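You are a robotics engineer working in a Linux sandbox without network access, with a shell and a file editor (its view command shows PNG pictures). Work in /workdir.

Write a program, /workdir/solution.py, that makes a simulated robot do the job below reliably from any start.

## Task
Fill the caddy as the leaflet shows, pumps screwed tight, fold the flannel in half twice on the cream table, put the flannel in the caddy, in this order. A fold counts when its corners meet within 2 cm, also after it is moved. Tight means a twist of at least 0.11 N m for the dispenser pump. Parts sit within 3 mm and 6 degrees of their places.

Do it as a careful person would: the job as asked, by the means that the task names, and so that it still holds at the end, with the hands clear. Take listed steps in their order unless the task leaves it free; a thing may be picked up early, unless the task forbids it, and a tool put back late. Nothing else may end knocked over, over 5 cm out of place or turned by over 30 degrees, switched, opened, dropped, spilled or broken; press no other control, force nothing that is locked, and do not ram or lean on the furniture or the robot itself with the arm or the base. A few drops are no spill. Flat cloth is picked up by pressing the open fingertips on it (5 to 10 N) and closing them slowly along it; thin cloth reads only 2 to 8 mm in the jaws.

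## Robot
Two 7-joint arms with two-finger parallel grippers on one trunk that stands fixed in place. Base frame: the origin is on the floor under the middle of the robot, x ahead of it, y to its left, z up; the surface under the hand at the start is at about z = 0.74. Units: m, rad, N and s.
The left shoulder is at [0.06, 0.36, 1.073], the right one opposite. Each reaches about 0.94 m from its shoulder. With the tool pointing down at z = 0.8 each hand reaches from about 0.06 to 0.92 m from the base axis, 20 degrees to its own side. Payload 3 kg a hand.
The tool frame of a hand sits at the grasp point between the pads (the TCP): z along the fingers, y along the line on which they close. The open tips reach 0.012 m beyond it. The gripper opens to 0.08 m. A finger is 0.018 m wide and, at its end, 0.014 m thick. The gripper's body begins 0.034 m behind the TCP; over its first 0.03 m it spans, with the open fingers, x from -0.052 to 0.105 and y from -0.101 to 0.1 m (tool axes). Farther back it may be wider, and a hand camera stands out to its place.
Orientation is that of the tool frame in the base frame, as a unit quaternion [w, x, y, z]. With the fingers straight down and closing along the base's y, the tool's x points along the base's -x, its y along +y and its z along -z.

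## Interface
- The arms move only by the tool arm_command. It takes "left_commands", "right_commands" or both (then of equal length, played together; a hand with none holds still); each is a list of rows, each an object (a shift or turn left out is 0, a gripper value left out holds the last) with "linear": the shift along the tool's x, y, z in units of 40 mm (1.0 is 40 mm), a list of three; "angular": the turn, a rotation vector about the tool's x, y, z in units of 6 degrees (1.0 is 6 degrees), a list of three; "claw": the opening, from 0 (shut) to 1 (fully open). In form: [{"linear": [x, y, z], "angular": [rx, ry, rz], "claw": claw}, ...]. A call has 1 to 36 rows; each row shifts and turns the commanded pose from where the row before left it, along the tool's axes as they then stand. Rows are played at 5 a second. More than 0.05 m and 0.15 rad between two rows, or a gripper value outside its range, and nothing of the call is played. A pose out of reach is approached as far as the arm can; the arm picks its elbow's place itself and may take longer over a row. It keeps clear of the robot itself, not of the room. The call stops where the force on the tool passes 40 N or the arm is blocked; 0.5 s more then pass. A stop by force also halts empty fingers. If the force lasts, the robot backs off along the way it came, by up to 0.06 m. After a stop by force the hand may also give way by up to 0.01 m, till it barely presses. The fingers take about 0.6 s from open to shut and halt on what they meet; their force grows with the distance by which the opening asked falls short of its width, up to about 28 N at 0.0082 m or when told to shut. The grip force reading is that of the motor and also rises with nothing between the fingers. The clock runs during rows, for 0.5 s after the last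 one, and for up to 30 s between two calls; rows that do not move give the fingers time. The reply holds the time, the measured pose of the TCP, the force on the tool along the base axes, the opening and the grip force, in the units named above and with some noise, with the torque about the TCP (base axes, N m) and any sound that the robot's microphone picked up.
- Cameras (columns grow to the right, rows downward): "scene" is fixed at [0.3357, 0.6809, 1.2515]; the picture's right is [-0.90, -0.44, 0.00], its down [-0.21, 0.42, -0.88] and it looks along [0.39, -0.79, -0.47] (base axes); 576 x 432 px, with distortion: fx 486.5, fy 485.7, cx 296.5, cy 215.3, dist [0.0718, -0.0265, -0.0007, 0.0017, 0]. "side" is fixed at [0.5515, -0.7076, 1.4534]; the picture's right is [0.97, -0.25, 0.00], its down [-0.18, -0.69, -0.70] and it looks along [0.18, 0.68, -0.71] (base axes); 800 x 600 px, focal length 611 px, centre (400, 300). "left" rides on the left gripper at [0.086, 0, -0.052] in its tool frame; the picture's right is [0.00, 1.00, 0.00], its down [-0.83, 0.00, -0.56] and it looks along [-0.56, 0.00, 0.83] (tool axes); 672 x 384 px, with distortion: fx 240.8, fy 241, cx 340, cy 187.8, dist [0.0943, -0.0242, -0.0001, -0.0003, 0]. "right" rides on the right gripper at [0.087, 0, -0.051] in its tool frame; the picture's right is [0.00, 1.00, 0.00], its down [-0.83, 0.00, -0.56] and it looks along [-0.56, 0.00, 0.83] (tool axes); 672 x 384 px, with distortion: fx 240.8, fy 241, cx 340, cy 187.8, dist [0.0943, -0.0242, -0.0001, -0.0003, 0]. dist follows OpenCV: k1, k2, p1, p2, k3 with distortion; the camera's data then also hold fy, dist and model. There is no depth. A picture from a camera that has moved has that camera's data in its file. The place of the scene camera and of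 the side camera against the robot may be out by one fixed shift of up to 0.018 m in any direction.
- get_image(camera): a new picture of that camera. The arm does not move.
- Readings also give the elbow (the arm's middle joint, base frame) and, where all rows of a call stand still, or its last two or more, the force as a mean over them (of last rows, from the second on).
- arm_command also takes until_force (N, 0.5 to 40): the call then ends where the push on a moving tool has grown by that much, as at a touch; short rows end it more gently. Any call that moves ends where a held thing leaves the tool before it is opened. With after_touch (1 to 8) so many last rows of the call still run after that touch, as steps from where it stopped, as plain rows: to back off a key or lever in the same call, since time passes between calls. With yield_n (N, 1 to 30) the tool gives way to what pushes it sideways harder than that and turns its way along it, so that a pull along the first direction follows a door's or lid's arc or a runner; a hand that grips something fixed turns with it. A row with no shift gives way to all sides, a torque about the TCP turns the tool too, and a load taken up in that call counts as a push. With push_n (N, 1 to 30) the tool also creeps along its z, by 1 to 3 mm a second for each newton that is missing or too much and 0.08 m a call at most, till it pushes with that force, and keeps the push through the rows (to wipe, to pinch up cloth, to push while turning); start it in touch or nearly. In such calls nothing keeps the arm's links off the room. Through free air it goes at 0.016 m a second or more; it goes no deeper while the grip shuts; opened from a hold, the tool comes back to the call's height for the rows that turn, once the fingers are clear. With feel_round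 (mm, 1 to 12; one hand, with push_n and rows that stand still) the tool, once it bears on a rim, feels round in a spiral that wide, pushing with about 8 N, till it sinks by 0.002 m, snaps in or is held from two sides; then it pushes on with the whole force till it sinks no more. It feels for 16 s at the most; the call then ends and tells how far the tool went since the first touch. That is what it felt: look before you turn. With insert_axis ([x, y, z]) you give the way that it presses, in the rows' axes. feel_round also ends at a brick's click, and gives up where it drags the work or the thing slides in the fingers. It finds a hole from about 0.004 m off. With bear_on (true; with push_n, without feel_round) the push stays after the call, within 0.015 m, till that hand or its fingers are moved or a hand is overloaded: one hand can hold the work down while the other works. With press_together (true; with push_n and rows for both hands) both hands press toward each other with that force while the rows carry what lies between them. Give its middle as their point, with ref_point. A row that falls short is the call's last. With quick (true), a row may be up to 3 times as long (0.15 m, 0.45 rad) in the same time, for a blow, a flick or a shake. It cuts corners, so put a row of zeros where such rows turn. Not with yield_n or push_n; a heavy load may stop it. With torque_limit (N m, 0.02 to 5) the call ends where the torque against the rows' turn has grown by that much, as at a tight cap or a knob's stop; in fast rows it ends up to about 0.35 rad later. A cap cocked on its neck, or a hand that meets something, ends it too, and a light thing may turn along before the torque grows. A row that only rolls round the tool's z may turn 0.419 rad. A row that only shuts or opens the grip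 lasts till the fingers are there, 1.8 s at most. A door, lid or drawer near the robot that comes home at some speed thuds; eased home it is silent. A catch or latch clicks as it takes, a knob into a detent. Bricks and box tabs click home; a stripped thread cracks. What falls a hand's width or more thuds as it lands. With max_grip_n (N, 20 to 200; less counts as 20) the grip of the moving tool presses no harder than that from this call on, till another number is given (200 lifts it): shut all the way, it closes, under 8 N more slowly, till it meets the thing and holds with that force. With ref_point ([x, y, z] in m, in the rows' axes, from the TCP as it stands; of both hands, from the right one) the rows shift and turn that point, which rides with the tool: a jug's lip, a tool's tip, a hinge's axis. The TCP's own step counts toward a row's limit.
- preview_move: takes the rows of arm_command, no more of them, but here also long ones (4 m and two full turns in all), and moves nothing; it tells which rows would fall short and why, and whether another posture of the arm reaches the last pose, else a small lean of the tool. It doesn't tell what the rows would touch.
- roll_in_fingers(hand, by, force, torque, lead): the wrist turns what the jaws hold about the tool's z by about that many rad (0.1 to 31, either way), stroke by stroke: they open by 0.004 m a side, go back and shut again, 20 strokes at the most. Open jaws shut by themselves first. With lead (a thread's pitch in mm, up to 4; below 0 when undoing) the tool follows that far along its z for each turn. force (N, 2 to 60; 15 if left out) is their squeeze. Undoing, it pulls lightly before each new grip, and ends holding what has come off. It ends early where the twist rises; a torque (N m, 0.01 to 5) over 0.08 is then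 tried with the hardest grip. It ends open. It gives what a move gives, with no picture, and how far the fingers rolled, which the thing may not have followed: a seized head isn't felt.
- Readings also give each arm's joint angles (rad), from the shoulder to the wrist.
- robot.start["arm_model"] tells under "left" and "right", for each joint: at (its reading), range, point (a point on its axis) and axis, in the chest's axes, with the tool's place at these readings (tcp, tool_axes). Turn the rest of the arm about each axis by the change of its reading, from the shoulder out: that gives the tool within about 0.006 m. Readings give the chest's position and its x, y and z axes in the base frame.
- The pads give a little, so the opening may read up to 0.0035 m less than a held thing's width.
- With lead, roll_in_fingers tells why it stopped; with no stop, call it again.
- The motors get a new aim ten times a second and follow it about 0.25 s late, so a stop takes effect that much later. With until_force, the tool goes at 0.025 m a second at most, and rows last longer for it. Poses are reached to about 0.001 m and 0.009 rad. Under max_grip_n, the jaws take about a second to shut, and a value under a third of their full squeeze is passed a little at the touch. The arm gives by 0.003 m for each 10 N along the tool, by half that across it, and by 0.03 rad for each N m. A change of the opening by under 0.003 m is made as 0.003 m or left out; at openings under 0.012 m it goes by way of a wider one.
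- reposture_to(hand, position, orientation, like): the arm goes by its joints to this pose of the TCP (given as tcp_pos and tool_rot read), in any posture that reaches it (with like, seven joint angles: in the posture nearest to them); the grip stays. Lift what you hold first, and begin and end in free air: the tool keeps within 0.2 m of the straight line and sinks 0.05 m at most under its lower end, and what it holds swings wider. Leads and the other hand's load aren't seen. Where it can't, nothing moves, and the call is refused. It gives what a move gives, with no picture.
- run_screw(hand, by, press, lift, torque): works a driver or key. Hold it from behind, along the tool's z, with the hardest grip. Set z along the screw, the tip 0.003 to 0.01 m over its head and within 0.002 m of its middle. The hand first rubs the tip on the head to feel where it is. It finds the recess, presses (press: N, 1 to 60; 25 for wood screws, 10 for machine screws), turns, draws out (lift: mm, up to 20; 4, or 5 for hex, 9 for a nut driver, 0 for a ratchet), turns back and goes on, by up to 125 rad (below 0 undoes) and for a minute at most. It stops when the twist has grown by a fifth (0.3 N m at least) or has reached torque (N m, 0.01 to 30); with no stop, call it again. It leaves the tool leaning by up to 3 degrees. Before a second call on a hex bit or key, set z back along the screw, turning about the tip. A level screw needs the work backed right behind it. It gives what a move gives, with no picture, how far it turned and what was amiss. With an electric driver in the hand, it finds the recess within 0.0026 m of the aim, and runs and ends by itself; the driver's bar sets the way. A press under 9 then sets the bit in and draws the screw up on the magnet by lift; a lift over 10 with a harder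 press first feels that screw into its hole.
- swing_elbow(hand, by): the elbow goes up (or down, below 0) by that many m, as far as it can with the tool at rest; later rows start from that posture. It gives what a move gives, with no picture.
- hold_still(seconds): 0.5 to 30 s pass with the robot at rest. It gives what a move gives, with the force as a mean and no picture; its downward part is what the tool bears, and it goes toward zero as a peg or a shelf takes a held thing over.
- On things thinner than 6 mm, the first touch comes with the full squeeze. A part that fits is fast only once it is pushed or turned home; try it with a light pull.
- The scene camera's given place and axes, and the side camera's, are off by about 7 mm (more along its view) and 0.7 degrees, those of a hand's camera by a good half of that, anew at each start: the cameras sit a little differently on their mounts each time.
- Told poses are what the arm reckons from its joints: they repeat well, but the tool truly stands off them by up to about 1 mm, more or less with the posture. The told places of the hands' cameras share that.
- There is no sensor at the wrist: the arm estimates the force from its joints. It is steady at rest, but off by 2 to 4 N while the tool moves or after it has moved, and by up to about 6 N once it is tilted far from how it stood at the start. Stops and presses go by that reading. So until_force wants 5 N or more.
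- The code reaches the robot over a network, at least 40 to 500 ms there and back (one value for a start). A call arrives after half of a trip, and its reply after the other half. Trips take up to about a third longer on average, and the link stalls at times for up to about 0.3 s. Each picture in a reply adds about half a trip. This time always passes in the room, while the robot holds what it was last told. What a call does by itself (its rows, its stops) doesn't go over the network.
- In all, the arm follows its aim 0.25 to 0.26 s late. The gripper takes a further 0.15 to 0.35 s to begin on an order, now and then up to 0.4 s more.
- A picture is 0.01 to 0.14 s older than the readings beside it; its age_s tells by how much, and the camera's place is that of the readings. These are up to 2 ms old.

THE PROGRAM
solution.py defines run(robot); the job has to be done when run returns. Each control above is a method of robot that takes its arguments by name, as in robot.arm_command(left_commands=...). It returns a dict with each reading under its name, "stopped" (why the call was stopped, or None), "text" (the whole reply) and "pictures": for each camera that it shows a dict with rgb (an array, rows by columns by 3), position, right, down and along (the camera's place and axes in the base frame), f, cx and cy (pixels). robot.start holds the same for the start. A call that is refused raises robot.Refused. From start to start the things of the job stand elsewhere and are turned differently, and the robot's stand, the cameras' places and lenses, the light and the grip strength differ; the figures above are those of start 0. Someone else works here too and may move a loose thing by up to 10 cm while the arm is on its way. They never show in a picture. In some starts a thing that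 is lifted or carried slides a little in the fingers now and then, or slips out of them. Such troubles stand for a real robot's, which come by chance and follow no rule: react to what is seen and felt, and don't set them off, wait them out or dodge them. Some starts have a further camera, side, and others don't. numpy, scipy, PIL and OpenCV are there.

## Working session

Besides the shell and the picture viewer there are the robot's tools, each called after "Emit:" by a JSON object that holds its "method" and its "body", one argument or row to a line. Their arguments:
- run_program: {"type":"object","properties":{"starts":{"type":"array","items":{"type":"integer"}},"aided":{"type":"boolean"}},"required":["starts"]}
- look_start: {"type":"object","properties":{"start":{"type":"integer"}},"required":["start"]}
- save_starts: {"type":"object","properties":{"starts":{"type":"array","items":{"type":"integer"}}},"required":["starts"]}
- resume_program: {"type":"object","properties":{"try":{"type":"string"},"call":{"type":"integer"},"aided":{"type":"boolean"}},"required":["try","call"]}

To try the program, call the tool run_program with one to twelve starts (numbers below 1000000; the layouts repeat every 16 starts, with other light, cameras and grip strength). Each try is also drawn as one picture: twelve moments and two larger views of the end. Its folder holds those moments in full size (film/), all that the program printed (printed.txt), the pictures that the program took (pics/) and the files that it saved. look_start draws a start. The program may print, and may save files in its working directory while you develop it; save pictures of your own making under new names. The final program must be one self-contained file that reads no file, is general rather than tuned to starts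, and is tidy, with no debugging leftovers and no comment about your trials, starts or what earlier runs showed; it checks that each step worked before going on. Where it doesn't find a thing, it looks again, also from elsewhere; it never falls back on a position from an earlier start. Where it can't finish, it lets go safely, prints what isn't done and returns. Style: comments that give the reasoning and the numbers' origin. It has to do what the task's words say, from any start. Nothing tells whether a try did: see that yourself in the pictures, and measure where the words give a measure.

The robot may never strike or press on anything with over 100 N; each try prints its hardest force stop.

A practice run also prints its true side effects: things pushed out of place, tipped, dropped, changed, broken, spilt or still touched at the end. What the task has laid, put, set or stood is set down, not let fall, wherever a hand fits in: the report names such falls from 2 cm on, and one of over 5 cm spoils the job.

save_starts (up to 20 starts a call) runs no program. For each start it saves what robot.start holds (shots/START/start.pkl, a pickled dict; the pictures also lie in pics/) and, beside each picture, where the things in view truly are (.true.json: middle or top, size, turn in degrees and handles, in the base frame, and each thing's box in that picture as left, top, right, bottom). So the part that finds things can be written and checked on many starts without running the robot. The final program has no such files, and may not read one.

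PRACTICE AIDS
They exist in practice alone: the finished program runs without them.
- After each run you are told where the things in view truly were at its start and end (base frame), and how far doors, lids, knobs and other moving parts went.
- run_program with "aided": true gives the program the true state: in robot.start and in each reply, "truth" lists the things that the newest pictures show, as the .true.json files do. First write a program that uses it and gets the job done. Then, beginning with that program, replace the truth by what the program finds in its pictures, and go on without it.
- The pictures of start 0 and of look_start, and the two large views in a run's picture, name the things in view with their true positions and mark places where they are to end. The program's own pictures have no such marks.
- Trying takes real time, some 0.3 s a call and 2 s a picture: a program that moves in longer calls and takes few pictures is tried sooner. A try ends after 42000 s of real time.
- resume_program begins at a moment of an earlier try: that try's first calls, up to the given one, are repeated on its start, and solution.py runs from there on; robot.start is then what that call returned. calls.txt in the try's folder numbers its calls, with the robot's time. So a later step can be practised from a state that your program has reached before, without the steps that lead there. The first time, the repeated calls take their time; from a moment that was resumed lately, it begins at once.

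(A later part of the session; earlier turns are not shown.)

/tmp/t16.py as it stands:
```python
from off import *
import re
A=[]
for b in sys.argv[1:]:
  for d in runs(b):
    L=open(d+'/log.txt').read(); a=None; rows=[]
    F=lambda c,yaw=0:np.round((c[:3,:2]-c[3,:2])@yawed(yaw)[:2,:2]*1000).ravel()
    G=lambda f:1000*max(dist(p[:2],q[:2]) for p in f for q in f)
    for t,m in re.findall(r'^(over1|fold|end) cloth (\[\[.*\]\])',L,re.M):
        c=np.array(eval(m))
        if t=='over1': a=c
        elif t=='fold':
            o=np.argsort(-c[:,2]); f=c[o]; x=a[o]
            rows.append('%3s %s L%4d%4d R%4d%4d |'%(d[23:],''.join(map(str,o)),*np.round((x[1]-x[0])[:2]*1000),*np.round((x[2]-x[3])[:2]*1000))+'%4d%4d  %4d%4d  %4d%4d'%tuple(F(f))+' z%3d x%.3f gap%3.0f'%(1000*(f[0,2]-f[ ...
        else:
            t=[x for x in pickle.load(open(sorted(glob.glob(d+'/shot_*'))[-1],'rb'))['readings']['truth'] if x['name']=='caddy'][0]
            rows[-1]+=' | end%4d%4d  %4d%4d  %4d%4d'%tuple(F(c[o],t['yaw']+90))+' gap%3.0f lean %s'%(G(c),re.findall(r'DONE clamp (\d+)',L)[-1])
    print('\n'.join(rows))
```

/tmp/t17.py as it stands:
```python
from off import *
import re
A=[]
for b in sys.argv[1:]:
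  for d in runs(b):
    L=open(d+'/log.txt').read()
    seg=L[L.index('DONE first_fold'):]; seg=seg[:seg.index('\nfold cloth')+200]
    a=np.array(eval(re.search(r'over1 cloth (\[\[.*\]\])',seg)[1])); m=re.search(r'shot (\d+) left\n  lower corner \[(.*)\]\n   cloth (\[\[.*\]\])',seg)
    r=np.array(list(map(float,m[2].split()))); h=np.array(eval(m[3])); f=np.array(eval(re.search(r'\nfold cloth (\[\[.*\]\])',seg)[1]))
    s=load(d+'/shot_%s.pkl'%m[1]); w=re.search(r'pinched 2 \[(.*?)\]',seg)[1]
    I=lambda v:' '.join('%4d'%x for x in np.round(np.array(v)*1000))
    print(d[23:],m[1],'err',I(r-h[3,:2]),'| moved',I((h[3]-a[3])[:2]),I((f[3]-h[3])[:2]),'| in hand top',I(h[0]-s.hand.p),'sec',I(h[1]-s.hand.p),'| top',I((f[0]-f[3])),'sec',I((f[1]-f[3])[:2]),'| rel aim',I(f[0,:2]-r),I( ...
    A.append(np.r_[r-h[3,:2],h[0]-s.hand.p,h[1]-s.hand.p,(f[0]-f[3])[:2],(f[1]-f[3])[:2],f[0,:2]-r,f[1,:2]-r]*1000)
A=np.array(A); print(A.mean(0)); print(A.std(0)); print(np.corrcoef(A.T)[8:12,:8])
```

```bash
cd /workdir; ./py /tmp/t16.py 049; ./py /tmp/t17.py 049 | cut -c1-200
```

```text
324 0123 L  -2 -24 R  -7   3 |  -7   6    -4  -3    -8   1 z 20 x0.608 gap  9 | end  -4  10     1  -6    -2  -1 gap 17 lean 20
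340 0123 L  -1 -23 R  -3   3 |  -7   7    -3   0    -4   2 z 24 x0.602 gap 10 | end -11   6     2  -6     1  -3 gap 18 lean 20
356 0123 L  -6 -28 R  -2   1 |  -4  -4    -1  -3    -2  -3 z 23 x0.602 gap  6 | end   1  -7     6  -8     2  -6 gap 10 lean 20
372 0123 L  -3 -22 R  -5   0 | -11   5   -10   0    -6  -1 z 20 x0.612 gap 12 | end -11  10    -5  -4    -2  -3 gap 16 lean 20
388 0123 L   0 -25 R  -4   4 |  -3  -1     1   3    -5   3 z 23 x0.604 gap  6 | end   2  -3     5   2     0   0 gap  6 lean 20
404 0123 L  -1 -25 R  -3   2 |  -8   6    -5   0    -4   2 z 23 x0.599 gap 10 | end  -7   5     0  -7    -1  -4 gap 14 lean 20
420 0123 L   2 -24 R  -5   1 |  -6  -5    -2  -5    -5   0 z 19 x0.610 gap  8 | end  -4  -3     3  -8    -1  -4 gap  9 lean 20
436 0123 L  -3 -31 R   0   2 |  -2   3     2   4    -1   1 z 22 x0.602 gap  4 | end  -2   2     5   0     2  -4 gap  7 lean 20
452 0123 L  -6 -24 R -12   4 | -15   5   -15  -1   -14   2 z 21 x0.604 gap 16 | end   1  -1     1 -10     0  -8 gap 10 lean 20
468 0123 L  -3 -23 R  -5   3 |  -6   7    -6  -3    -6   2 z 26 x0.608 gap 10 | end  -2   7     1  -8     0  -2 gap 15 lean 20
484 0123 L  -4 -25 R  -4   4 |  -8   7    -1   2    -4   2 z 22 x0.599 gap 11 | end  -2   3     7  -5     0  -4 gap 12 lean 20
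500 0123 L  -1 -23 R  -8   5 | -13   8   -10  -5   -10   3 z 23 x0.606 gap 15 | end -12  12    -3  -9    -3  -1 gap 23 lean 20
324 023 err   -6    3 | moved   -1    7   -1   -2 | in hand top  -49   25  -13 sec  -56  -15   12 | top   -7    6   20 sec   -4   -3 | rel aim   -2    1    1   -8 0.0071
340 023 err   -2    3 | moved   -1    8    0    0 | in hand top  -47   28  -12 sec  -54   -3   17 | top   -7    7   24 sec   -3    0 | rel aim   -5    4   -1   -3 0.0066
356 023 err   -3   -3 | moved    0    7   -1    0 | in hand top  -48   25  -13 sec  -55  -10    6 | top   -4   -4   23 sec   -1   -3 | rel aim   -2   -1    1    0 0.007
372 023 err   -5   -2 | moved    0    6    0   -3 | in hand top  -49   33   -4 sec  -63  -16    3 | top  -11    5   20 sec  -10    0 | rel aim   -6    4   -5   -1 0.0068
388 023 err   -1    2 | moved    0    6    0    0 | in hand top  -50   26   -8 sec  -51   -8   12 | top   -3   -1   23 sec    1    3 | rel aim   -2   -3    2    1 0.0076
404 023 err   -3    2 | moved    0    8    0    0 | in hand top  -50   31  -16 sec  -59   -6   13 | top   -8    6   23 sec   -5    0 | rel aim   -5    4   -2   -2 0.0068
420 023 err   -4   -2 | moved    0    5   -1   -1 | in hand top  -48   25  -12 sec  -54  -13   13 | top   -6   -5   19 sec   -2   -5 | rel aim   -3   -4    1   -4 0.0074
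436 023 err    0    2 | moved    0    6    0    0 | in hand top  -51   22  -11 sec  -55   -7    5 | top   -2    3   22 sec    2    4 | rel aim   -2    1    2    2 0.0074
452 023 err  -14    4 | moved    0    8    0   -1 | in hand top  -48   26  -10 sec  -57   -2   13 | top  -15    5   21 sec  -15   -1 | rel aim   -1    0   -1   -6 0.0067
468 023 err   -6    2 | moved    0    6   -1   -1 | in hand top  -52   21   -7 sec  -58  -12   15 | top   -6    7   26 sec   -6   -3 | rel aim   -1    4   -1   -6 0.0067
484 023 err   -4    2 | moved    0    6   -1    1 | in hand top  -52   29   -4 sec  -56   -6    6 | top   -8    7   22 sec   -1    2 | rel aim   -5    6    2    1 0.0068
500 023 err   -9    1 | moved    0    6   -1   -2 | in hand top  -50   27  -13 sec  -59   -5   14 | top  -13    8   23 sec  -10   -5 | rel aim   -5    5   -2   -8 0.0065
[ -4.76   1.24 -49.43  26.54 -10.33 -56.34  -8.54  10.75  -7.5    3.67  -4.5   -0.92  -3.24   1.68  -0.24  -2.91]
[3.73 2.15 1.43 3.27 3.64 3.02 4.42 4.4  3.73 4.31 4.82 2.84 1.67 3.09 1.99 3.44]
[[ 0.88 -0.19 -0.22 -0.44 -0.09  0.61 -0.24 -0.19]
 [-0.36  0.67 -0.32  0.27  0.11 -0.48  0.31  0.19]
 [ 0.9  -0.17 -0.21 -0.28 -0.07  0.67 -0.11 -0.21]
 [ 0.48  0.35 -0.27  0.19  0.34  0.27  0.33 -0.42]]
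```

```bash
cd /workdir; ls; wc -l src/*; ls runs | tail -30
```

```text
__pycache__
dev
pics
py
runs
shots
solution.py
src
src_011
src_013
src_016
src_017
src_019
src_020
src_029
src_034
src_040
src_047
src_048
start0
v
    31 src/00_head.py
   114 src/10_geometry.py
   158 src/20_things.py
   143 src/30_pictures.py
   170 src/40_fitting.py
   139 src/45_outline.py
   186 src/50_motion.py
   180 src/60_scene.py
   126 src/65_planning.py
   104 src/67_sliding.py
   348 src/70_filling.py
   415 src/80_flannel.py
   122 src/85_stowing.py
    40 src/90_run.py
  2276 total
047_start294
047_start295
047_start296
047_start297
047_start298
047_start299
048_start300
048_start301
048_start302
048_start303
048_start304
048_start305
048_start306
048_start307
048_start308
048_start309
048_start310
048_start311
049_start324
049_start340
049_start356
049_start372
049_start388
049_start404
049_start420
049_start436
049_start452
049_start468
049_start484
049_start500
```

```bash
cd /workdir; cat src/80_flannel.py
```

```text
# ---------------------------------------------------------------------------------------------
# Folding the flannel
# ---------------------------------------------------------------------------------------------
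# How an edge of 1 or 2 layers is pinched: the opening; the outer finger's gap from the edge; how
# much higher the inner fingertip stands, which is the cloth's pressed thickness.
PINCHES = {1: (0.05, 0.009, 0.0035), 2: (0.058, 0.009, 0.0065)}
HELD = 0.0015           # each layer keeps the shut jaws at least so far apart
# Fingertips that sink about 5 mm into a pile catch its top layer alone. These heights over the table feel for
# it, from four layers down to one.
TOP_LAYER = np.linspace(0.0195, 0.0015, 5)
FINGER = 0.014          # a fingertip's thickness
LINE = 0.135            # the y about which the flannel is spread: both arms reach far enough there
# In the second fold the upper layer becomes the inner one, whose way round the bend is shorter by pi
# times the layers' spacing. It is laid with a wave that takes up about that length, else its corner
# would stick out by more than 2 cm.
SLACK = 0.023
ABREAST = 0.222         # the two hands can't come nearer to each other than this
# The outline after 0, 1 and 2 folds: its short side (from, to) and its long side (from, to). The
# upper bounds are passed where the corners lie more than about 2 cm apart.
SHAPES = [(0.265, 0.3, 0.265, 0.3), (0.125, 0.153, 0.27, 0.303), (0.12, 0.153, 0.13, 0.164)]
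# Laying it in the tray shifts the layers, from the lowest up, by about this (away from the robot, to the left).
SETTLING = np.array([(0, 0), (5, -4), (7, -3), (4, -1)]) / 1000
# The corners have to meet within 20 mm, before and after that, and are seen to about 2 mm. With a wider
# gap than this the flannel is shaken out and folded anew, so many times at the most.
GAP, FOLDINGS = 0.018, 5


def jaw(xy, z, inward, side, lean=0.0, slant=0.0):
    """The pose for an edge: closing along the heading `inward`, the camera to that side of it (1: left).
    The fingers `lean` inward and `slant` along the edge, the way the camera looks."""
    return Pose(at(xy, z), tool(inward - 90 * side, lean, inward) @ rotation([0.0, -math.radians(slant), 0.0]))


def folds_in(outline):
    """How many folds the outline shows, or None if it isn't a neat rectangle."""
    short, long = outline.sides
    for folds, (a, b, c, d) in enumerate(SHAPES):
        if a < short < b and c < long < d and outline.area > 0.84 * short * long:
            return folds
    return None


def near_hem(outline):
    """The left and right corner of a hem that lies free toward the robot, or None."""
    found = []
    for (i, _, _), (j, _, _) in itertools.permutations(outline.tips(), 2):
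        left, right = outline.points[i], outline.points[j]
        inward = wrap(heading(left - right) - 90)
        # Between two corners that don't share a hem, the outline strays far from the straight line.
        if (0.225 < dist(left, right) < 0.295 and abs(inward) < 40 and outline.bow(i, j) < 0.06
                and max(left[0], right[0]) < 0.75 and (outline.middle - left) @ towards(inward) > 0):
            found.append((outline.bow(i, j) + 0.3 * abs(dist(left, right) - SIDE), (left, right)))
    return min(found, key=lambda hem: hem[0], default=(0, None))[1]


def wedge(outline):
    """Of a flannel that trails to the left from a tip: a spot on its top flap near that flap's end, and
    the tip. None if it lies otherwise."""
    tip = outline.points[outline.farthest(-90)]
    along, inward = unit(outline.middle - tip), heading(outline.middle - tip) - 90
    cut = (outline.points[np.abs((outline.points - tip) @ along - 0.23) < 0.004] - tip) @ towards(inward)
    if abs(wrap(inward)) > 35 or tip[0] > 0.75 or len(cut) < 2:
        return None
    return tip + along * 0.23 + towards(inward) * min((cut.min() + cut.max()) / 2, cut.min() + 0.075), tip


class Folding:
    """The flannel is spread and folded by both hands, watched by the left one's camera."""

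    def __init__(self, arms, scene):
        self.arms, self.scene = arms, scene
        self.left, self.right = arms.hands
        self.sides = {self.left: 1, self.right: -1}
        self.last_y = 0.27      # where to look for it first: it lies to the left of the caddy
        self.folds = 0
        self.holders = []       # the hands that have shut on it
        self.steps = []         # what has been tried on it
        self.passed = False     # whether its corners, as they lie, have been judged

    def overview(self):
        """The flannel's whole outline from above."""
        left, right = self.left, self.right
        for xy in ((0.66, self.last_y), (0.6, self.last_y), (0.63, 0.15), (0.63, 0.4), (0.63, -0.1)):
            self.arms.insist(self.arms.move({left: [left.overhead(left.pose), Pose(at(xy, 1.02), tool())],
                                             right: [right.overhead(right.pose), REST['right']]}, opening=WIDE, settle=1))
            left.untwist()
            right.untwist()
            with contextlib.suppress(Trouble):
                outline = Outline(left.look(), LAYER * 2 ** self.folds)
                if outline.seen.mean() > 0.97:
                    self.last_y = outline.middle[1]
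                    return outline
        raise Trouble('the flannel was not found')

    def keep_clear(self, outline):
        """Note where the flannel lies, so that the caddy isn't slid into it, and take the left hand away."""
        polygon = cv2.boxPoints(cv2.minAreaRect(outline.points.astype(np.float32))).astype(float)
        self.scene.heaps = [Thing(Body('flannel', 'pink', [Prism(polygon, 0.0, 0.04)]), Pose.standing(0, 0, 0))]
        self.left.travel(REST['left'])

    def carry(self, stages, layers=1, **options):
        """Move the hands that hold the flannel from stage to stage; they must still hold it then."""
        arrived = self.arms.move({hand: [stage[hand] for stage in stages] for hand in stages[0]}, **options)
        if any(hand.width < HELD * layers for hand in stages[0]):
            raise Trouble('the flannel is not between the fingers')
        self.arms.insist(arrived or not self.arms.stopped)

    def pinch(self, spots, layers):
        """Take the flannel by its edge. spots: {hand: (point on the edge, heading inward, side)}.

        The inner fingertip presses on the cloth and stays put, so that the cloth doesn't shift. The
        outer one slides along the table and shoves the edge up against it. The hand leans so that
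        both tips bear at once; aiming 3 to 6 mm too deep gives the 5 to 10 N a tip that this takes.
        """
        opening, gap, step = PINCHES[layers]
        sink, shut = 0.002 + 0.001 * layers, 0.0045 * layers

        def stance(point, inward, side, width, slant):
            lean = min(math.degrees(math.asin(step / (width + FINGER))), 20)
            cos, sin = towards(lean)
            return jaw(point + towards(inward) * (opening - gap - cos * width / 2 - TIP * sin),
                       TABLE + sin * (width / 2 + FINGER) + TIP * cos - sink + slant * 1e-4, inward, side, lean, slant)

        widths = np.linspace(opening, shut, 1 + math.ceil((opening - shut) / 0.006))
        for slant in range(0, 25, 2):
            paths = {hand: [stance(*spot, width, slant) for width in widths] for hand, spot in spots.items()}
            if all(hand.stretch(pose) < 0.695 for hand, path in paths.items() for pose in path):
                break
        for hand, path in paths.items():
            self.check_room(hand, path[0], opening)
        self.arms.insist(self.arms.move({hand: [path[0].shifted(UP * 0.05), path[0].shifted(UP * 0.012)]
                                         for hand, path in paths.items()}, opening=opening, settle=1))
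        self.arms.insist(self.arms.move({hand: path[:1] for hand, path in paths.items()},
                                        speed=0.04, settle=1, pressing=True))
        self.holders += spots
        # The fingers start a row later than the arm, so the first row only lifts a hair.
        paths = {hand: [path[0].shifted(UP * 0.0002)] + path[1:] for hand, path in paths.items()}
        if self.arms.play(paths, [*widths[1:], 0.0], pressing=True):
            self.arms.play({hand: [hand.aim] * 2 for hand in spots}, [None] * 2, pressing=True)
        else:
            self.arms.grip(list(spots), 0.0)
        self.carry([{hand: hand.aim.shifted(UP * 0.025) for hand in spots}], layers, speed=0.08)

    def check_room(self, hand, pose, opening):
        points = pose.points(gripper(opening))
        if hand.stretch(pose) > 0.7 or any(thing.gap(points) < LEAST_ROOM for thing in self.scene.known()):
            raise Trouble('the flannel lies where the hand cannot take it')

    def let_go(self, inward, opening, share=1.0):
        """Open so that the finger on the `inward` side stays put, or by that share, and doesn't drag the cloth."""
        steps = np.array([1, 2, 3, 4, 4, 4]) / 4
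        self.arms.play({hand: [hand.aim.shifted(at(-towards(angle) * share * opening / 2 * k, 0.0012 * k)) for k in steps]
                        for hand, angle in inward.items()}, [*(0.006 + opening * steps[:4]), None, None])
        self.holders = []

    def open_up(self, opening):
        self.arms.grip(self.holders, opening)
        self.holders = []

    def put_down(self):
        """After a trouble: lay down what a hand still holds, over the table, and let go."""
        holders, self.holders = [hand for hand in self.holders if hand.width > HELD], []
        if holders and min(hand.pose.p[2] for hand in holders) > TABLE + 0.08:
            hand = holders[0]
            other, side = next(other for other in self.sides if other is not hand), self.sides[hand]
            other.grip(WIDE)
            other.move(other.overhead(other.pose), REST[other.name])
            hand.move(hand.leaning(at(hand.pose.xy, 1.1), 0), hand.leaning([0.7, LINE + side * 0.15, 1.1], 0),
                      hand.leaning([0.66, LINE - side * 0.1, TABLE + 0.03], 90 * side), speed=0.15)
            holders, self.folds = [hand], 0
        for hand in holders:
            hand.move(hand.pose.raised_to(TABLE + 0.032), speed=0.1)
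            hand.grip(0.05)

    def tip_grips(self, outline, inset):
        """The tips that the left hand reaches: their angle, their place, and the pose that has the
        fingertips on the table, `inset` from the tip and closing across it."""
        grips = []
        for k, angle, inward in outline.tips():
            tip, yaw = outline.points[k], heading(outline.middle - outline.points[k]) + 6
            poses = [Pose(at(tip + towards(inward) * inset, TABLE + TIP + slant * 1e-4), tool(yaw + turn, slant, yaw))
                     for slant in range(0, 31, 5) for turn in (0, 180)]
            grips += [(angle, tip, pose) for pose in poses if self.left.reaches(pose)][:1]
        if not grips:
            raise Trouble('no corner of the flannel is within reach')
        return grips

    def take_tip(self, tip, pose, heights):
        """Nip a tip after a close look, since one that stands up is misplaced from afar."""
        self.left.travel(pose.raised_to(TABLE + 0.09), 0.04)
        seen = min(Outline(self.left.look(), LAYER * 2 ** self.folds).points, key=lambda point: dist(point, tip))
        if dist(seen, tip) > 0.03:
            raise Trouble('the flannel is not where it was')
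        self.nip(pose.shifted(at(seen - tip, 0.0)), heights)

    def nip(self, pose, heights):
        """Press the left hand's open fingertips on the flannel and close them slowly along it, at one
        height after the other, till they hold some of it."""
        hand = self.left
        self.check_room(hand, pose, 0.04)
        for height in heights:
            hand.move(pose.shifted(UP * (height + 0.024)), opening=0.04, settle=2)
            # One layer takes up to 8 N at the lowest height; on a thicker spot the hand stops higher.
            hand.move(pose.shifted(UP * height), speed=0.04, settle=1, pressing=True, until_force=13)
            pressed, self.holders = hand.aim, [hand]
            # Rows that move a hair keep their 0.2 s, so the fingers close along the cloth in 1.2 s or more.
            if not self.arms.play({hand: [pressed.shifted(UP * 0.0003 * (k % 2)) for k in range(8)]},
                                  [*np.linspace(0.04, 0.0, 7)[1:], None, None], pressing=True):
                hand.grip(0.0)
            hand.move(pressed.shifted(UP * 0.012), speed=0.08, settle=1)
            if hand.width > HELD:
                return
        raise Trouble('the flannel is not between the fingers')

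    def drag_out(self, outline):
        """Take a heap by its sharpest near corner and drag that along the table's edge, past the
        middle. The cloth trails out behind it, with a hem toward the robot."""
        hand = self.left
        _, tip, pose = min(self.tip_grips(outline, 0.023), key=lambda grip: grip[0] + 400 * grip[1][0])
        self.take_tip(tip, pose, TOP_LAYER[-1:])
        way = ((max(tip[0] - 0.022, 0.645), tip[1] - 0.005, -30), (0.645, LINE + 0.195, 30),
               (0.645, LINE + 0.09, 80), (0.66, LINE - 0.11, 100))
        self.last_y = LINE
        self.carry([{hand: hand.leaning([x, y, TABLE + 0.025], yaw)} for x, y, yaw in way], speed=0.15)
        self.open_up(0.06)

    def lay_anew(self, outline):
        """Let the flannel hang by a tip off the table's edge, so that its folds fall out, and draw it over
        the edge and round to the right. By a corner it comes to lie as a triangle, a hem toward the robot."""
        hand = self.left
        if self.folds:
            # The loose corners are on the near right.
            _, tip, pose = min(self.tip_grips(outline, 0.04), key=lambda grip: grip[1].sum())
        else:
            # What hangs lowest is always a corner and ends on the left; the other tips get their turns too.
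            grips = sorted(self.tip_grips(outline, 0.03), key=lambda grip: -grip[1][1])
            _, tip, pose = grips[max(self.steps.count(self.lay_anew) - 2, 0) % len(grips)]
        self.take_tip(tip, pose, TOP_LAYER[0 if self.folds == 2 else 2:])
        self.folds, self.last_y = 0, LINE + 0.05
        # The side corners hang on the tip's side of the fingers; that is to face right as they come over
        # the edge. Leaning back keeps the wrist away from the shoulder.
        yaw = heading(-hand.pose.R[:, 0])
        flip = 180 * (towards(yaw) @ (outline.middle - tip) < 0)
        lifted = hand.leaning(at(hand.pose.xy, 1.0), yaw)
        way = [Pose([x, LINE + 0.285, z], tool(90 - flip, lean, 180))
               for x, z, lean in ((0.64, 1.08, 0), (0.5, 1.02, 30), (0.5, 0.9, 25), (0.62, 0.8, 0))]
        way += [hand.leaning([x, LINE + y, TABLE + 0.03], turn - flip)
                for x, y, turn in ((0.76, 0.225, 60), (0.79, 0.085, 50), (0.69, -0.115, 45))]
        self.carry([{hand: pose} for pose in [lifted, *hand.route(lifted, way[0]), way[1]]], speed=0.15, settle=2)
        self.carry([{hand: pose} for pose in way[2:]], speed=0.15)
        self.open_up(0.06)

    def hover(self, left, right):
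        """Bring both hands over these spots, from where their cameras see them close."""
        inward, across = heading(left - right) - 90, unit(left - right)
        inset = min(0.022, (dist(left, right) - ABREAST) / 2)
        self.arms.insist(self.arms.move(
            {hand: [hand.leaning(at(spot - across * side * inset + towards(inward) * 0.02, TABLE + 0.1), inward - 90 * side)]
             for (hand, side), spot in zip(self.sides.items(), (left, right))}, opening=0.05, settle=1))

    def take_hem(self, left, right, slack=0.0):
        """Pinch a hem near both its corners, after a close look at each. Returns half the hands' distance."""
        inward = heading(left - right) - 90
        self.hover(left, right)
        seen = [Outline(hand.look()).corner(inward + side * 135, near=corner)[0]
                for (hand, side), corner in zip(self.sides.items(), (left, right))]
        if max(dist(seen[0], left), dist(seen[1], right)) > 0.05 or not 0.2 < dist(*seen) < 0.3:
            raise Trouble('the flannel is not where it was')
        left, right = seen
        inward, across = heading(left - right) - 90, unit(left - right)
        inset = float(np.clip((dist(left, right) - slack - ABREAST) / 2, 0.008, 0.025))
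        self.pinch({hand: (corner - across * side * inset, inward, side)
                    for (hand, side), corner in zip(self.sides.items(), seen)}, 1)
        return dist(left, right) / 2 - inset

    def abreast(self, half, x, z, lean=0, y=None, inward=0):
        """Both hands side by side, leaning more where they must to reach."""
        poses = {}
        for hand, side in self.sides.items():
            xy = np.array([x, LINE if y is None else y]) + towards(inward + 90) * side * max(half, ABREAST / 2)
            pose = jaw(xy, z, inward, side, lean)
            poses[hand] = pose if hand.stretch(pose) < 0.695 else hand.leaning(pose.p, inward - 90 * side, least=lean)
        return poses

    def hang(self, half):
        """Let the flannel hang free just off the table's edge, where its creases fall out. Drawn
        forward from there, it comes over the edge flat."""
        self.last_y = LINE
        self.carry([{hand: hand.pose.raised_to(TABLE + 0.13) for hand in self.sides}, self.abreast(half, 0.63, 1.04),
                    self.abreast(half, 0.52, 1.04), self.abreast(half, 0.52, 0.97)], speed=0.15, settle=2)

    def lay_flat(self, half):
        self.hang(half)
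        self.carry([self.abreast(half, 0.62, 0.93), self.abreast(half, 0.8, 0.8, 25), self.abreast(half, 0.84, 0.785, 30)],
                   speed=0.13)
        self.open_up(0.05)

    def spread(self, outline):
        """Lay the flannel out flat, held by its near hem."""
        self.lay_flat(self.take_hem(*near_hem(outline)) + 0.003)

    def open_out(self, outline):
        """Lay a wedge out flat, held by its tip and by its top flap, which ends in the next corner."""
        flap, tip = wedge(outline)
        inward = heading(flap - tip) - 90
        self.hover(flap, tip)
        close = Outline(self.right.look())
        tip = close.points[close.farthest(inward - 90, near=tip)]
        # The slant keeps the wrists apart.
        self.nip(jaw(flap, TABLE + TIP + 0.001, inward, 1, slant=10), TOP_LAYER[1:])
        self.pinch({self.right: (tip + towards(inward + 90) * 0.015 - towards(inward) * 0.012, inward, -1)}, 1)
        self.lay_flat(ABREAST / 2)

    def first_fold(self, outline):
        """Lay the flannel out from its hem till the other hem lies on the table, then bring the held
        one back onto that. The last 6 cm go by two looks at the lower corners."""
        half = self.take_hem(outline.corner(135)[0], outline.corner(-135)[0], SLACK) + 0.0015
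        self.hang(half)
        self.carry([self.abreast(half, 0.62, 0.93), self.abreast(half, 0.812, 0.84, 20), self.abreast(half, 0.715, 0.8)],
                   speed=0.12, settle=1)
        for short, z in ((0.018, 0.778), (0.0, 0.775)):
            left, right = (lower_corner(hand.look(), -90 * side) for hand, side in self.sides.items())
            inward = heading(left - right) - 90
            if abs(dist(left, right) - SIDE) > 0.03 or abs(wrap(inward)) > 20:
                raise Trouble('the lower hem does not lie flat')
            # Once let go, the pinched hem falls 30 mm in front of the TCP; it is to jut out by 2 mm, against the
            # SETTLING. The slack is given at the left end, which is folded next. That shift skews the flap by
            # 6.3 degrees, so the hands turn against it.
            x, y = (left + right) / 2 + towards(inward) * (0.028 + short) - towards(inward + 90) * (SLACK / 2 + 0.001)
            self.carry([self.abreast(half - SLACK / 2, x, z, 0, y, inward - 6.3)], speed=0.07, settle=1)
        self.let_go({hand: inward for hand in self.sides}, 0.045)
        self.folds = 1

    def second_fold(self, outline):
        """Take the left end by both layers, about midway, and lay it on the right end."""
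        hand = self.left
        left, right = (outline.points[outline.farthest(angle)] for angle in (135, -135))
        inward = heading(right - left)
        ahead, back, depth = towards(inward + 90), -towards(inward), 0.06
        self.arms.insist(hand.move(jaw(left + ahead * depth - back * 0.02, TABLE + 0.11, inward, -1), opening=0.05, settle=1))
        close = Outline(hand.look(), 2 * LAYER)
        corner = close.points[close.farthest(inward - 135)]
        if dist(corner, left) > 0.035:
            raise Trouble('the flannel is not where it was')
        self.pinch({hand: (close.edge_point(corner, ahead, depth, back), inward, -1)}, 2)

        def over(xy, z):
            return {hand: jaw(xy + ahead * depth, z, inward, -1)}

        middle = (corner + right) / 2
        self.carry([over(middle + back * 0.045, 0.835), over(middle - back * 0.005, 0.84),
                    over(right + back * 0.062, 0.797)], speed=0.1, settle=1)
        # The pull has shifted the right end. The pinched one falls 38 mm beyond the TCP once let go.
        with contextlib.suppress(Trouble):
            right = upper_corner(hand.look(), inward - 20, right)
        self.carry([over(right + back * 0.038 - ahead * 0.003, 0.785)], speed=0.06, settle=1)
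        self.let_go({hand: inward + 180}, 0.055, 0.7)
        hand.move(hand.pose.shifted(at(-back * 0.02, 0.05)), speed=0.08)
        self.folds = 2

    def corner_gap(self, outline):
        """How far apart the four loose corners lie or will lie, by two level looks from beyond the table's edge."""
        hand, inward, planes = self.right, wrap(outline.yaw, 90), []
        corner = outline.points[outline.farthest(inward - 135)]
        for go, yaw in ((hand.travel, inward - 18), (functools.partial(hand.move, settle=1), inward - 50)):
            pose = viewpoint(at(corner, TABLE + 0.013), yaw, 88, 0.16)
            points = pose.points(gripper(WIDE))
            go(pose.shifted(UP * max(0.0, TABLE + 0.006 - points[points[:, 0] > FRONT - 0.015, 2].min(initial=1.0))))
            planes.append(layer_ends(hand.look(), corner, hand.cream))
        hand.travel(REST['right'])
        hand.untwist()
        corners = np.array([crossing(lines) for lines in zip(*planes)]) @ yawed(inward)[:2, :2]
        return max(dist(a, b) for four in (corners, corners + SETTLING) for a, b in itertools.combinations(four, 2))

    def corners_meet(self, outline):
        """Whether to go on with the flannel as it is folded. If the level looks fail, the outline has to do."""
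        if not self.passed:
            self.keep_clear(outline)
            self.passed = True
            gap = self.corner_gap(outline)
            if gap > GAP:
                self.passed = self.steps.count(self.second_fold) >= FOLDINGS
                print(f"{'Not done' if self.passed else 'Folding anew'}: the flannel's corners lie {gap * 1000:.0f} mm apart.")
        return self.passed

    def next_step(self, outline):
        """The step that suits the flannel as it lies. Where one has not helped twice running, it would
        not help again, and the flannel is laid anew. Only the first heap is worth a drag."""
        (left, left_fault), (right, right_fault) = outline.corner(135), outline.corner(-135)
        if self.folds:
            step = self.second_fold if self.folds == folds_in(outline) == 1 else self.lay_anew
        elif max(left_fault, right_fault) < 0.005 and 0.265 < dist(left, right) < 0.295 and outline.area > 0.055:
            step = self.first_fold
        elif self.steps[-1:] == [self.lay_anew] and wedge(outline):
            step = self.open_out
        elif near_hem(outline):
            step = self.spread
        else:
            step = self.lay_anew if self.steps else self.drag_out
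        return self.lay_anew if self.steps[-2:] == [step] * 2 else step

    def fold(self):
        """Take the flannel, step by step as it is seen to lie, to two folds. Returns its outline then."""
        for _ in range(12):
            outline = self.overview()
            if outline.area > 0.05:     # too large to be folded
                self.folds = 0
            if self.folds == folds_in(outline) == 2 and self.corners_meet(outline):
                self.keep_clear(outline)
                return outline
            self.steps.append(self.next_step(outline))
            self.passed = False
            self.steps[-1](outline)
        raise Trouble('the flannel does not come to lie neatly')
```

```bash
cd /workdir; cat dev/spy.py dev/r3.py dev/e27.py; cat /tmp/t16.py; cat /tmp/ed1.py; ./py /tmp/t16.py 049
```

```text
# ---- dev harness: logs calls, saves pictures, keeps truth
import pickle, time, traceback
_log=open('log.txt','w')
np.set_printoptions(precision=4,suppress=True,linewidth=200)
def log(*a,**k): print(*a,file=_log,flush=True,**k)
class Spy:
    def __init__(s,robot):
        s.r=robot; s.start=robot.start; s.Refused=robot.Refused; s.last=dict(robot.start); s.truth=robot.start.get('truth'); s.n=0; s.tag=None; s.k=0; s.calls=open('rows.txt','w')
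    def __getattr__(s,name):
        f=getattr(s.r,name)
        def g(**kw):
            s.k+=1
            try: rep=f(**kw)
            except s.Refused as e: log('REFUSED',name,str(e)[:200]); raise
            s.last.update({k:v for k,v in rep.items() if k!='pictures'})
            if rep.get('truth'): s.truth=rep['truth']
            if name=='get_image':
                cam=kw['camera']; d=dict(rep['pictures'][cam]); d['readings']={k:v for k,v in s.last.items() if k not in('text','arm_model','pictures')}; d['cam']=cam
                d['rgb']=np.asarray(d['rgb']).astype(np.uint8); s.n+=1
                tag=s.tag or '%03d'%s.n; s.tag=None
                pickle.dump(d,open(f'shot_{tag}.pkl','wb')); log(f'#{s.k} shot',tag,cam)
            elif name!='preview_move':
                l=s.last; ex=[x for x in rep['text'].split('\n') if x and not x.startswith(('left_','right_','chest','time','truth','stops so far')) and 'joints allow' not in x]
                hs=[h for h in('left','right') if h+'_commands' in kw or kw.get('hand')==h]
                print(f"#{s.k} t={l['time']:.1f} {name[:4]}",*[f"{h[0]}{len(kw.get(h+'_commands',[]))} p={l[h+'_tcp_pos']} F={l[h+'_contact_force']} w={l[h+'_grip_width']} g={l[h+'_gripper_force']} j={l[h+'_joint angles']}" for h in hs],' '.join(ex)[:300],file=s.calls,flush=True)
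                if ex: log(f"#{s.k} t={l['time']:.1f}",' '.join(ex)[:170])
            return rep
        return g
    def things(s):
        t=s.truth or []
        return t['things'] if isinstance(t,dict) and 'things' in t else t
    def thing(s,name): return [t for t in s.things() if t['name']==name and 'centre' in t]
    def cloth(s,tag=''):
        t=s.thing('flannel')
        if t:
            if tag: log(tag,'cloth',t[0]['own_corners'],'open',t[0]['lies_open'],'top',t[0]['top_z'],f"#{s.k} t={s.last['time']}")
            return np.array(t[0]['own_corners'])
def start_number():
    import os
    try: return int(os.getcwd().split('start')[-1].split('_')[0])
    except ValueError: return 0
# ---- instrumented full run
NAMES={'caddy':'caddy','soap':'soap bar','hand wash':'hand wash bottle','hand lotion':'hand lotion bottle','pump holder':'pump holder','pump':'dispenser pump'}
def err(thing,pose=None):
    pose=pose or thing.pose; b=thing.body
    if pose is None: return b.name+' None'
    c=pose.points([0,-0.007,-0.0095] if b is PUMP else [0,0,b.corners[:,2].max()/2]); ts=S.thing(NAMES[b.name])
    if not ts: return b.name+' at %s y%.0f'%(c.round(3),pose.yaw)
    t=min(ts,key=lambda t:dist(t['centre'],c)); e=(c-np.array(t['centre']))*1000
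    return '%s e=%.1f,%.1f,%.1f y%.1f tilt %s/%.1f'%(b.name,*e,wrap(pose.yaw-t['yaw'],b.symmetry),t.get('tilt'),math.degrees(math.acos(min(1,pose.R[2,2]))))
def now(): return '#%d t=%.0f'%(S.k,S.last['time'])
def spy_on(cls,name,after,before=None):
    f=getattr(cls,name)
    def g(self,*a,**k):
        if before: before(self,*a,**k)
        try: r=f(self,*a,**k)
        except Trouble as e:
            if not getattr(e,'told',0): log('  !',name,e,now()); e.told=1
            raise
        after(self,r,*a,**k); return r
    g.__name__=name; setattr(cls,name,g)
def gaps(c): return np.round(sorted(np.linalg.norm((c[i]-c[j])[:2])*1000 for i in range(4) for j in range(i))).astype(int).tolist()
SUMMARY=[]
def cloth_note(tag,o=None):
    c=S.cloth(tag)
    log(tag,now(),'gaps',c is not None and gaps(c),o and ('sides',o.sides,'area %.4f'%o.area,'folds',folds_in(o),o.middle)); return c
def instrument():
    f0=align
    def al(body,pose,shots,others=(),frame=None,ways=ON_TABLE,**k):
        p,q=f0(body,pose,shots,others,frame,ways,**k); al.all.append(round(q,2))
        if 'mount' in k: log('  mount q%.2f'%q,k['mount'])
        return p,q
    al.all=[]; globals()['align']=al
    spy_on(Scene,'best_fit',lambda s,r,t,st,sh,*a: log('  fit',r,sorted(al.all)[-3:],t.pose is not None and ('a%.2f '%agreement(t.body,t.pose,sh,s.known(t))+err(t))),lambda *a:al.all.clear())
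    spy_on(Scene,'survey',lambda s,r: log('survey',*[err(t) for t in s.things],now(),sep='\n  '))
    spy_on(Scene,'calibrate_by_caddy',lambda s,r,h: pickle.dump({'right':s.hand.mount,'left':h.mount},open('mounts.pkl','wb')))
    spy_on(Filling,'refit_in_hand',lambda s,r,sh,any_way: log('  jaws',al.all,s.was,'->',err(s.carried.thing)),lambda s,sh,any_way:(al.all.clear(),setattr(s,'was',err(s.carried.thing))))
    spy_on(Filling,'move_to',lambda s,r,t,*a: log('moved',t.body.name,now()),lambda s,t,r,*a: log('move',t.body.name,'cost %.0f w %.3f op %.3f pick'%(r.cost,r.width,r.opening),(t.pose@r.held.inverse()).p,round(s.hand.twist(t.pose@r.held.inverse())),round(tilt_of(t.pose@r.held.inverse())),'put',round(s.hand.twist(r.goal@r.held.inverse())),round(tilt_of(r.goal@r.held.inverse())),now()))
    spy_on(Filling,'slide',lambda s,r,g,P: log('slid',r,'grip',g.p,round(g.yaw),round(tilt_of(g)),'miss',(s.scene.caddy.pose.xy-P[-1].xy).round(3),round(s.scene.caddy.pose.yaw-P[-1].yaw),'to',P[-1].xy,round(P[-1].yaw),now()))
    spy_on(Filling,'descend',lambda s,r,p,f: log('  descend',r,'dz %.1f'%(1000*(s.hand.pose.p[2]-p.p[2])),'w',s.hand.width,s.hand.force,now()))
    spy_on(Filling,'screw',lambda s,r,*a,**k: log('screw',r,s.hand.pose.p,now()))
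    for n in('put_in','fit_pump','make_room','put_back','recover'): spy_on(Filling,n,lambda s,r,*a,n=n: log('DONE',n,*[x.body.name for x in a],now()))
    spy_on(Filling,'seen_down',lambda s,r,p,b: log('pump end',r,err(p),err(b),'spout %.0f'%wrap(p.pose.yaw-s.scene.caddy.pose.yaw),[t for t in S.thing('dispenser pump') if dist(t['centre'],p.middle)<0.04]))
    spy_on(Filling,'drag',lambda s,r,t: log('dragged',r,t.body.name,now()))
    spy_on(Filling,'straddle',lambda s,r,p,b: log('straddled',now()))
    spy_on(Folding,'overview',lambda s,r: cloth_note('over%d'%s.folds,r))
    for n in('drag_out','lay_anew','open_out','spread','first_fold','second_fold','put_down'): spy_on(Folding,n,lambda s,r,*a,n=n: log('DONE',n,now()))
    spy_on(Folding,'corner_gap',lambda s,r,o: SUMMARY.append((gaps(S.cloth('fold'))[-1],round(r*1000))),lambda s,o: log('CORNER n%d'%S.n,o.points[o.farthest(wrap(o.yaw,90)-135)].round(4).tolist(),round(wrap(o.yaw,90),1)))
    spy_on(Folding,'pinch',lambda s,r,sp,l: log('  pinched',l,[h.width for h in sp],now()))
    for n in('slide_to_brink','clamp','back_off','stow'): spy_on(Stowing,n,lambda s,r,*a,n=n: log('DONE',n,*[x for x in a if type(x) is int],s.right.width,now()))
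    def ne(o,i,f=near_edge): r=f(o,i); log('  near edge',r); S.cloth('  edge'); return r
    globals()['near_edge']=ne
    spy_on(Stowing,'check_in_tray',lambda s,r: SUMMARY.append((lambda c:c is not None and gaps(c)[-1])(cloth_note('end'))))
    def lc(*a,f=lower_corner): r=f(*a); log('  lower corner',r); S.cloth('  '); return r
    globals()['lower_corner']=lc
    def uc(*a,f=upper_corner): r=f(*a); log('  lower corner',r); S.cloth('  '); return r
    globals()['upper_corner']=uc
_run=run
def run(robot):
    global S
    S=Spy(robot); t0=time.time(); instrument(); k=start_number()
    try: _run(S)
    except Exception as e: log(traceback.format_exc()); print('EXC',str(e)[:80])
    print(SUMMARY,round(time.time()-t0),S.last['time'])
# ---- cloth only: fold once, check, lay in the (empty) tray
def _run(robot):
    A=Arms(robot); sc=Scene(A.right); F=Folding(A,sc); W=Stowing(F); globals()['FOLDINGS']=1
    if 'vary' in globals(): vary(start_number())
    F.keep_clear(F.overview()); sc.calibrate(); sc.calibrate_by_caddy(A.left); sc.heaps=[]
    o=retried(F.fold,F.put_down,2); W.slide_to_brink(o); way=W.laying(sc.caddy.pose.points([TRAY_X,0,0.0])[:2],sc.caddy.pose.yaw+90,20)
    F.fold=lambda:o; sc.relocate=lambda t:0; W.slide_to_brink=lambda o:0; W.way_into_tray=lambda:(20,way)
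    W.stow(); W.check_in_tray()
from off import *
import re
A=[]
for b in sys.argv[1:]:
  for d in runs(b):
    L=open(d+'/log.txt').read(); a=None; rows=[]
    F=lambda c,yaw=0:np.round((c[:3,:2]-c[3,:2])@yawed(yaw)[:2,:2]*1000).ravel()
    G=lambda f:1000*max(dist(p[:2],q[:2]) for p in f for q in f)
    for t,m in re.findall(r'^(over1|fold|end) cloth (\[\[.*\]\])',L,re.M):
        c=np.array(eval(m))
        if t=='over1': a=c
        elif t=='fold':
            o=np.argsort(-c[:,2]); f=c[o]; x=a[o]
            rows.append('%3s %s L%4d%4d R%4d%4d |'%(d[23:],''.join(map(str,o)),*np.round((x[1]-x[0])[:2]*1000),*np.round((x[2]-x[3])[:2]*1000))+'%4d%4d  %4d%4d  %4d%4d'%tuple(F(f))+' z%3d x%.3f gap%3.0f'%(1000*(f[0,2]-f[3,2]),f[3,0],G(f)))
        else:
            t=[x for x in pickle.load(open(sorted(glob.glob(d+'/shot_*'))[-1],'rb'))['readings']['truth'] if x['name']=='caddy'][0]
            rows[-1]+=' | end%4d%4d  %4d%4d  %4d%4d'%tuple(F(c[o],t['yaw']+90))+' gap%3.0f lean %s'%(G(c),re.findall(r'DONE clamp (\d+)',L)[-1])
    print('\n'.join(rows))
import re
def sub(f,a,b,n=1):
    s=open('/workdir/src/'+f).read(); assert s.count(a)>=1,(f,a); assert n!=1 or s.count(a)==1,(f,a,s.count(a)); open('/workdir/src/'+f,'w').write(s.replace(a,b))
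def cut(f,a,b,new):
    s=open('/workdir/src/'+f).read(); i=s.index(a); j=s.index(b,i) if b else len(s); open('/workdir/src/'+f,'w').write(s[:i]+new+s[j:])
324 0123 L  -2 -24 R  -7   3 |  -7   6    -4  -3    -8   1 z 20 x0.608 gap  9 | end  -4  10     1  -6    -2  -1 gap 17 lean 20
340 0123 L  -1 -23 R  -3   3 |  -7   7    -3   0    -4   2 z 24 x0.602 gap 10 | end -11   6     2  -6     1  -3 gap 18 lean 20
356 0123 L  -6 -28 R  -2   1 |  -4  -4    -1  -3    -2  -3 z 23 x0.602 gap  6 | end   1  -7     6  -8     2  -6 gap 10 lean 20
372 0123 L  -3 -22 R  -5   0 | -11   5   -10   0    -6  -1 z 20 x0.612 gap 12 | end -11  10    -5  -4    -2  -3 gap 16 lean 20
388 0123 L   0 -25 R  -4   4 |  -3  -1     1   3    -5   3 z 23 x0.604 gap  6 | end   2  -3     5   2     0   0 gap  6 lean 20
404 0123 L  -1 -25 R  -3   2 |  -8   6    -5   0    -4   2 z 23 x0.599 gap 10 | end  -7   5     0  -7    -1  -4 gap 14 lean 20
420 0123 L   2 -24 R  -5   1 |  -6  -5    -2  -5    -5   0 z 19 x0.610 gap  8 | end  -4  -3     3  -8    -1  -4 gap  9 lean 20
436 0123 L  -3 -31 R   0   2 |  -2   3     2   4    -1   1 z 22 x0.602 gap  4 | end  -2   2     5   0     2  -4 gap  7 lean 20
452 0123 L  -6 -24 R -12   4 | -15   5   -15  -1   -14   2 z 21 x0.604 gap 16 | end   1  -1     1 -10     0  -8 gap 10 lean 20
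468 0123 L  -3 -23 R  -5   3 |  -6   7    -6  -3    -6   2 z 26 x0.608 gap 10 | end  -2   7     1  -8     0  -2 gap 15 lean 20
484 0123 L  -4 -25 R  -4   4 |  -8   7    -1   2    -4   2 z 22 x0.599 gap 11 | end  -2   3     7  -5     0  -4 gap 12 lean 20
500 0123 L  -1 -23 R  -8   5 | -13   8   -10  -5   -10   3 z 23 x0.606 gap 15 | end -12  12    -3  -9    -3  -1 gap 23 lean 20
```

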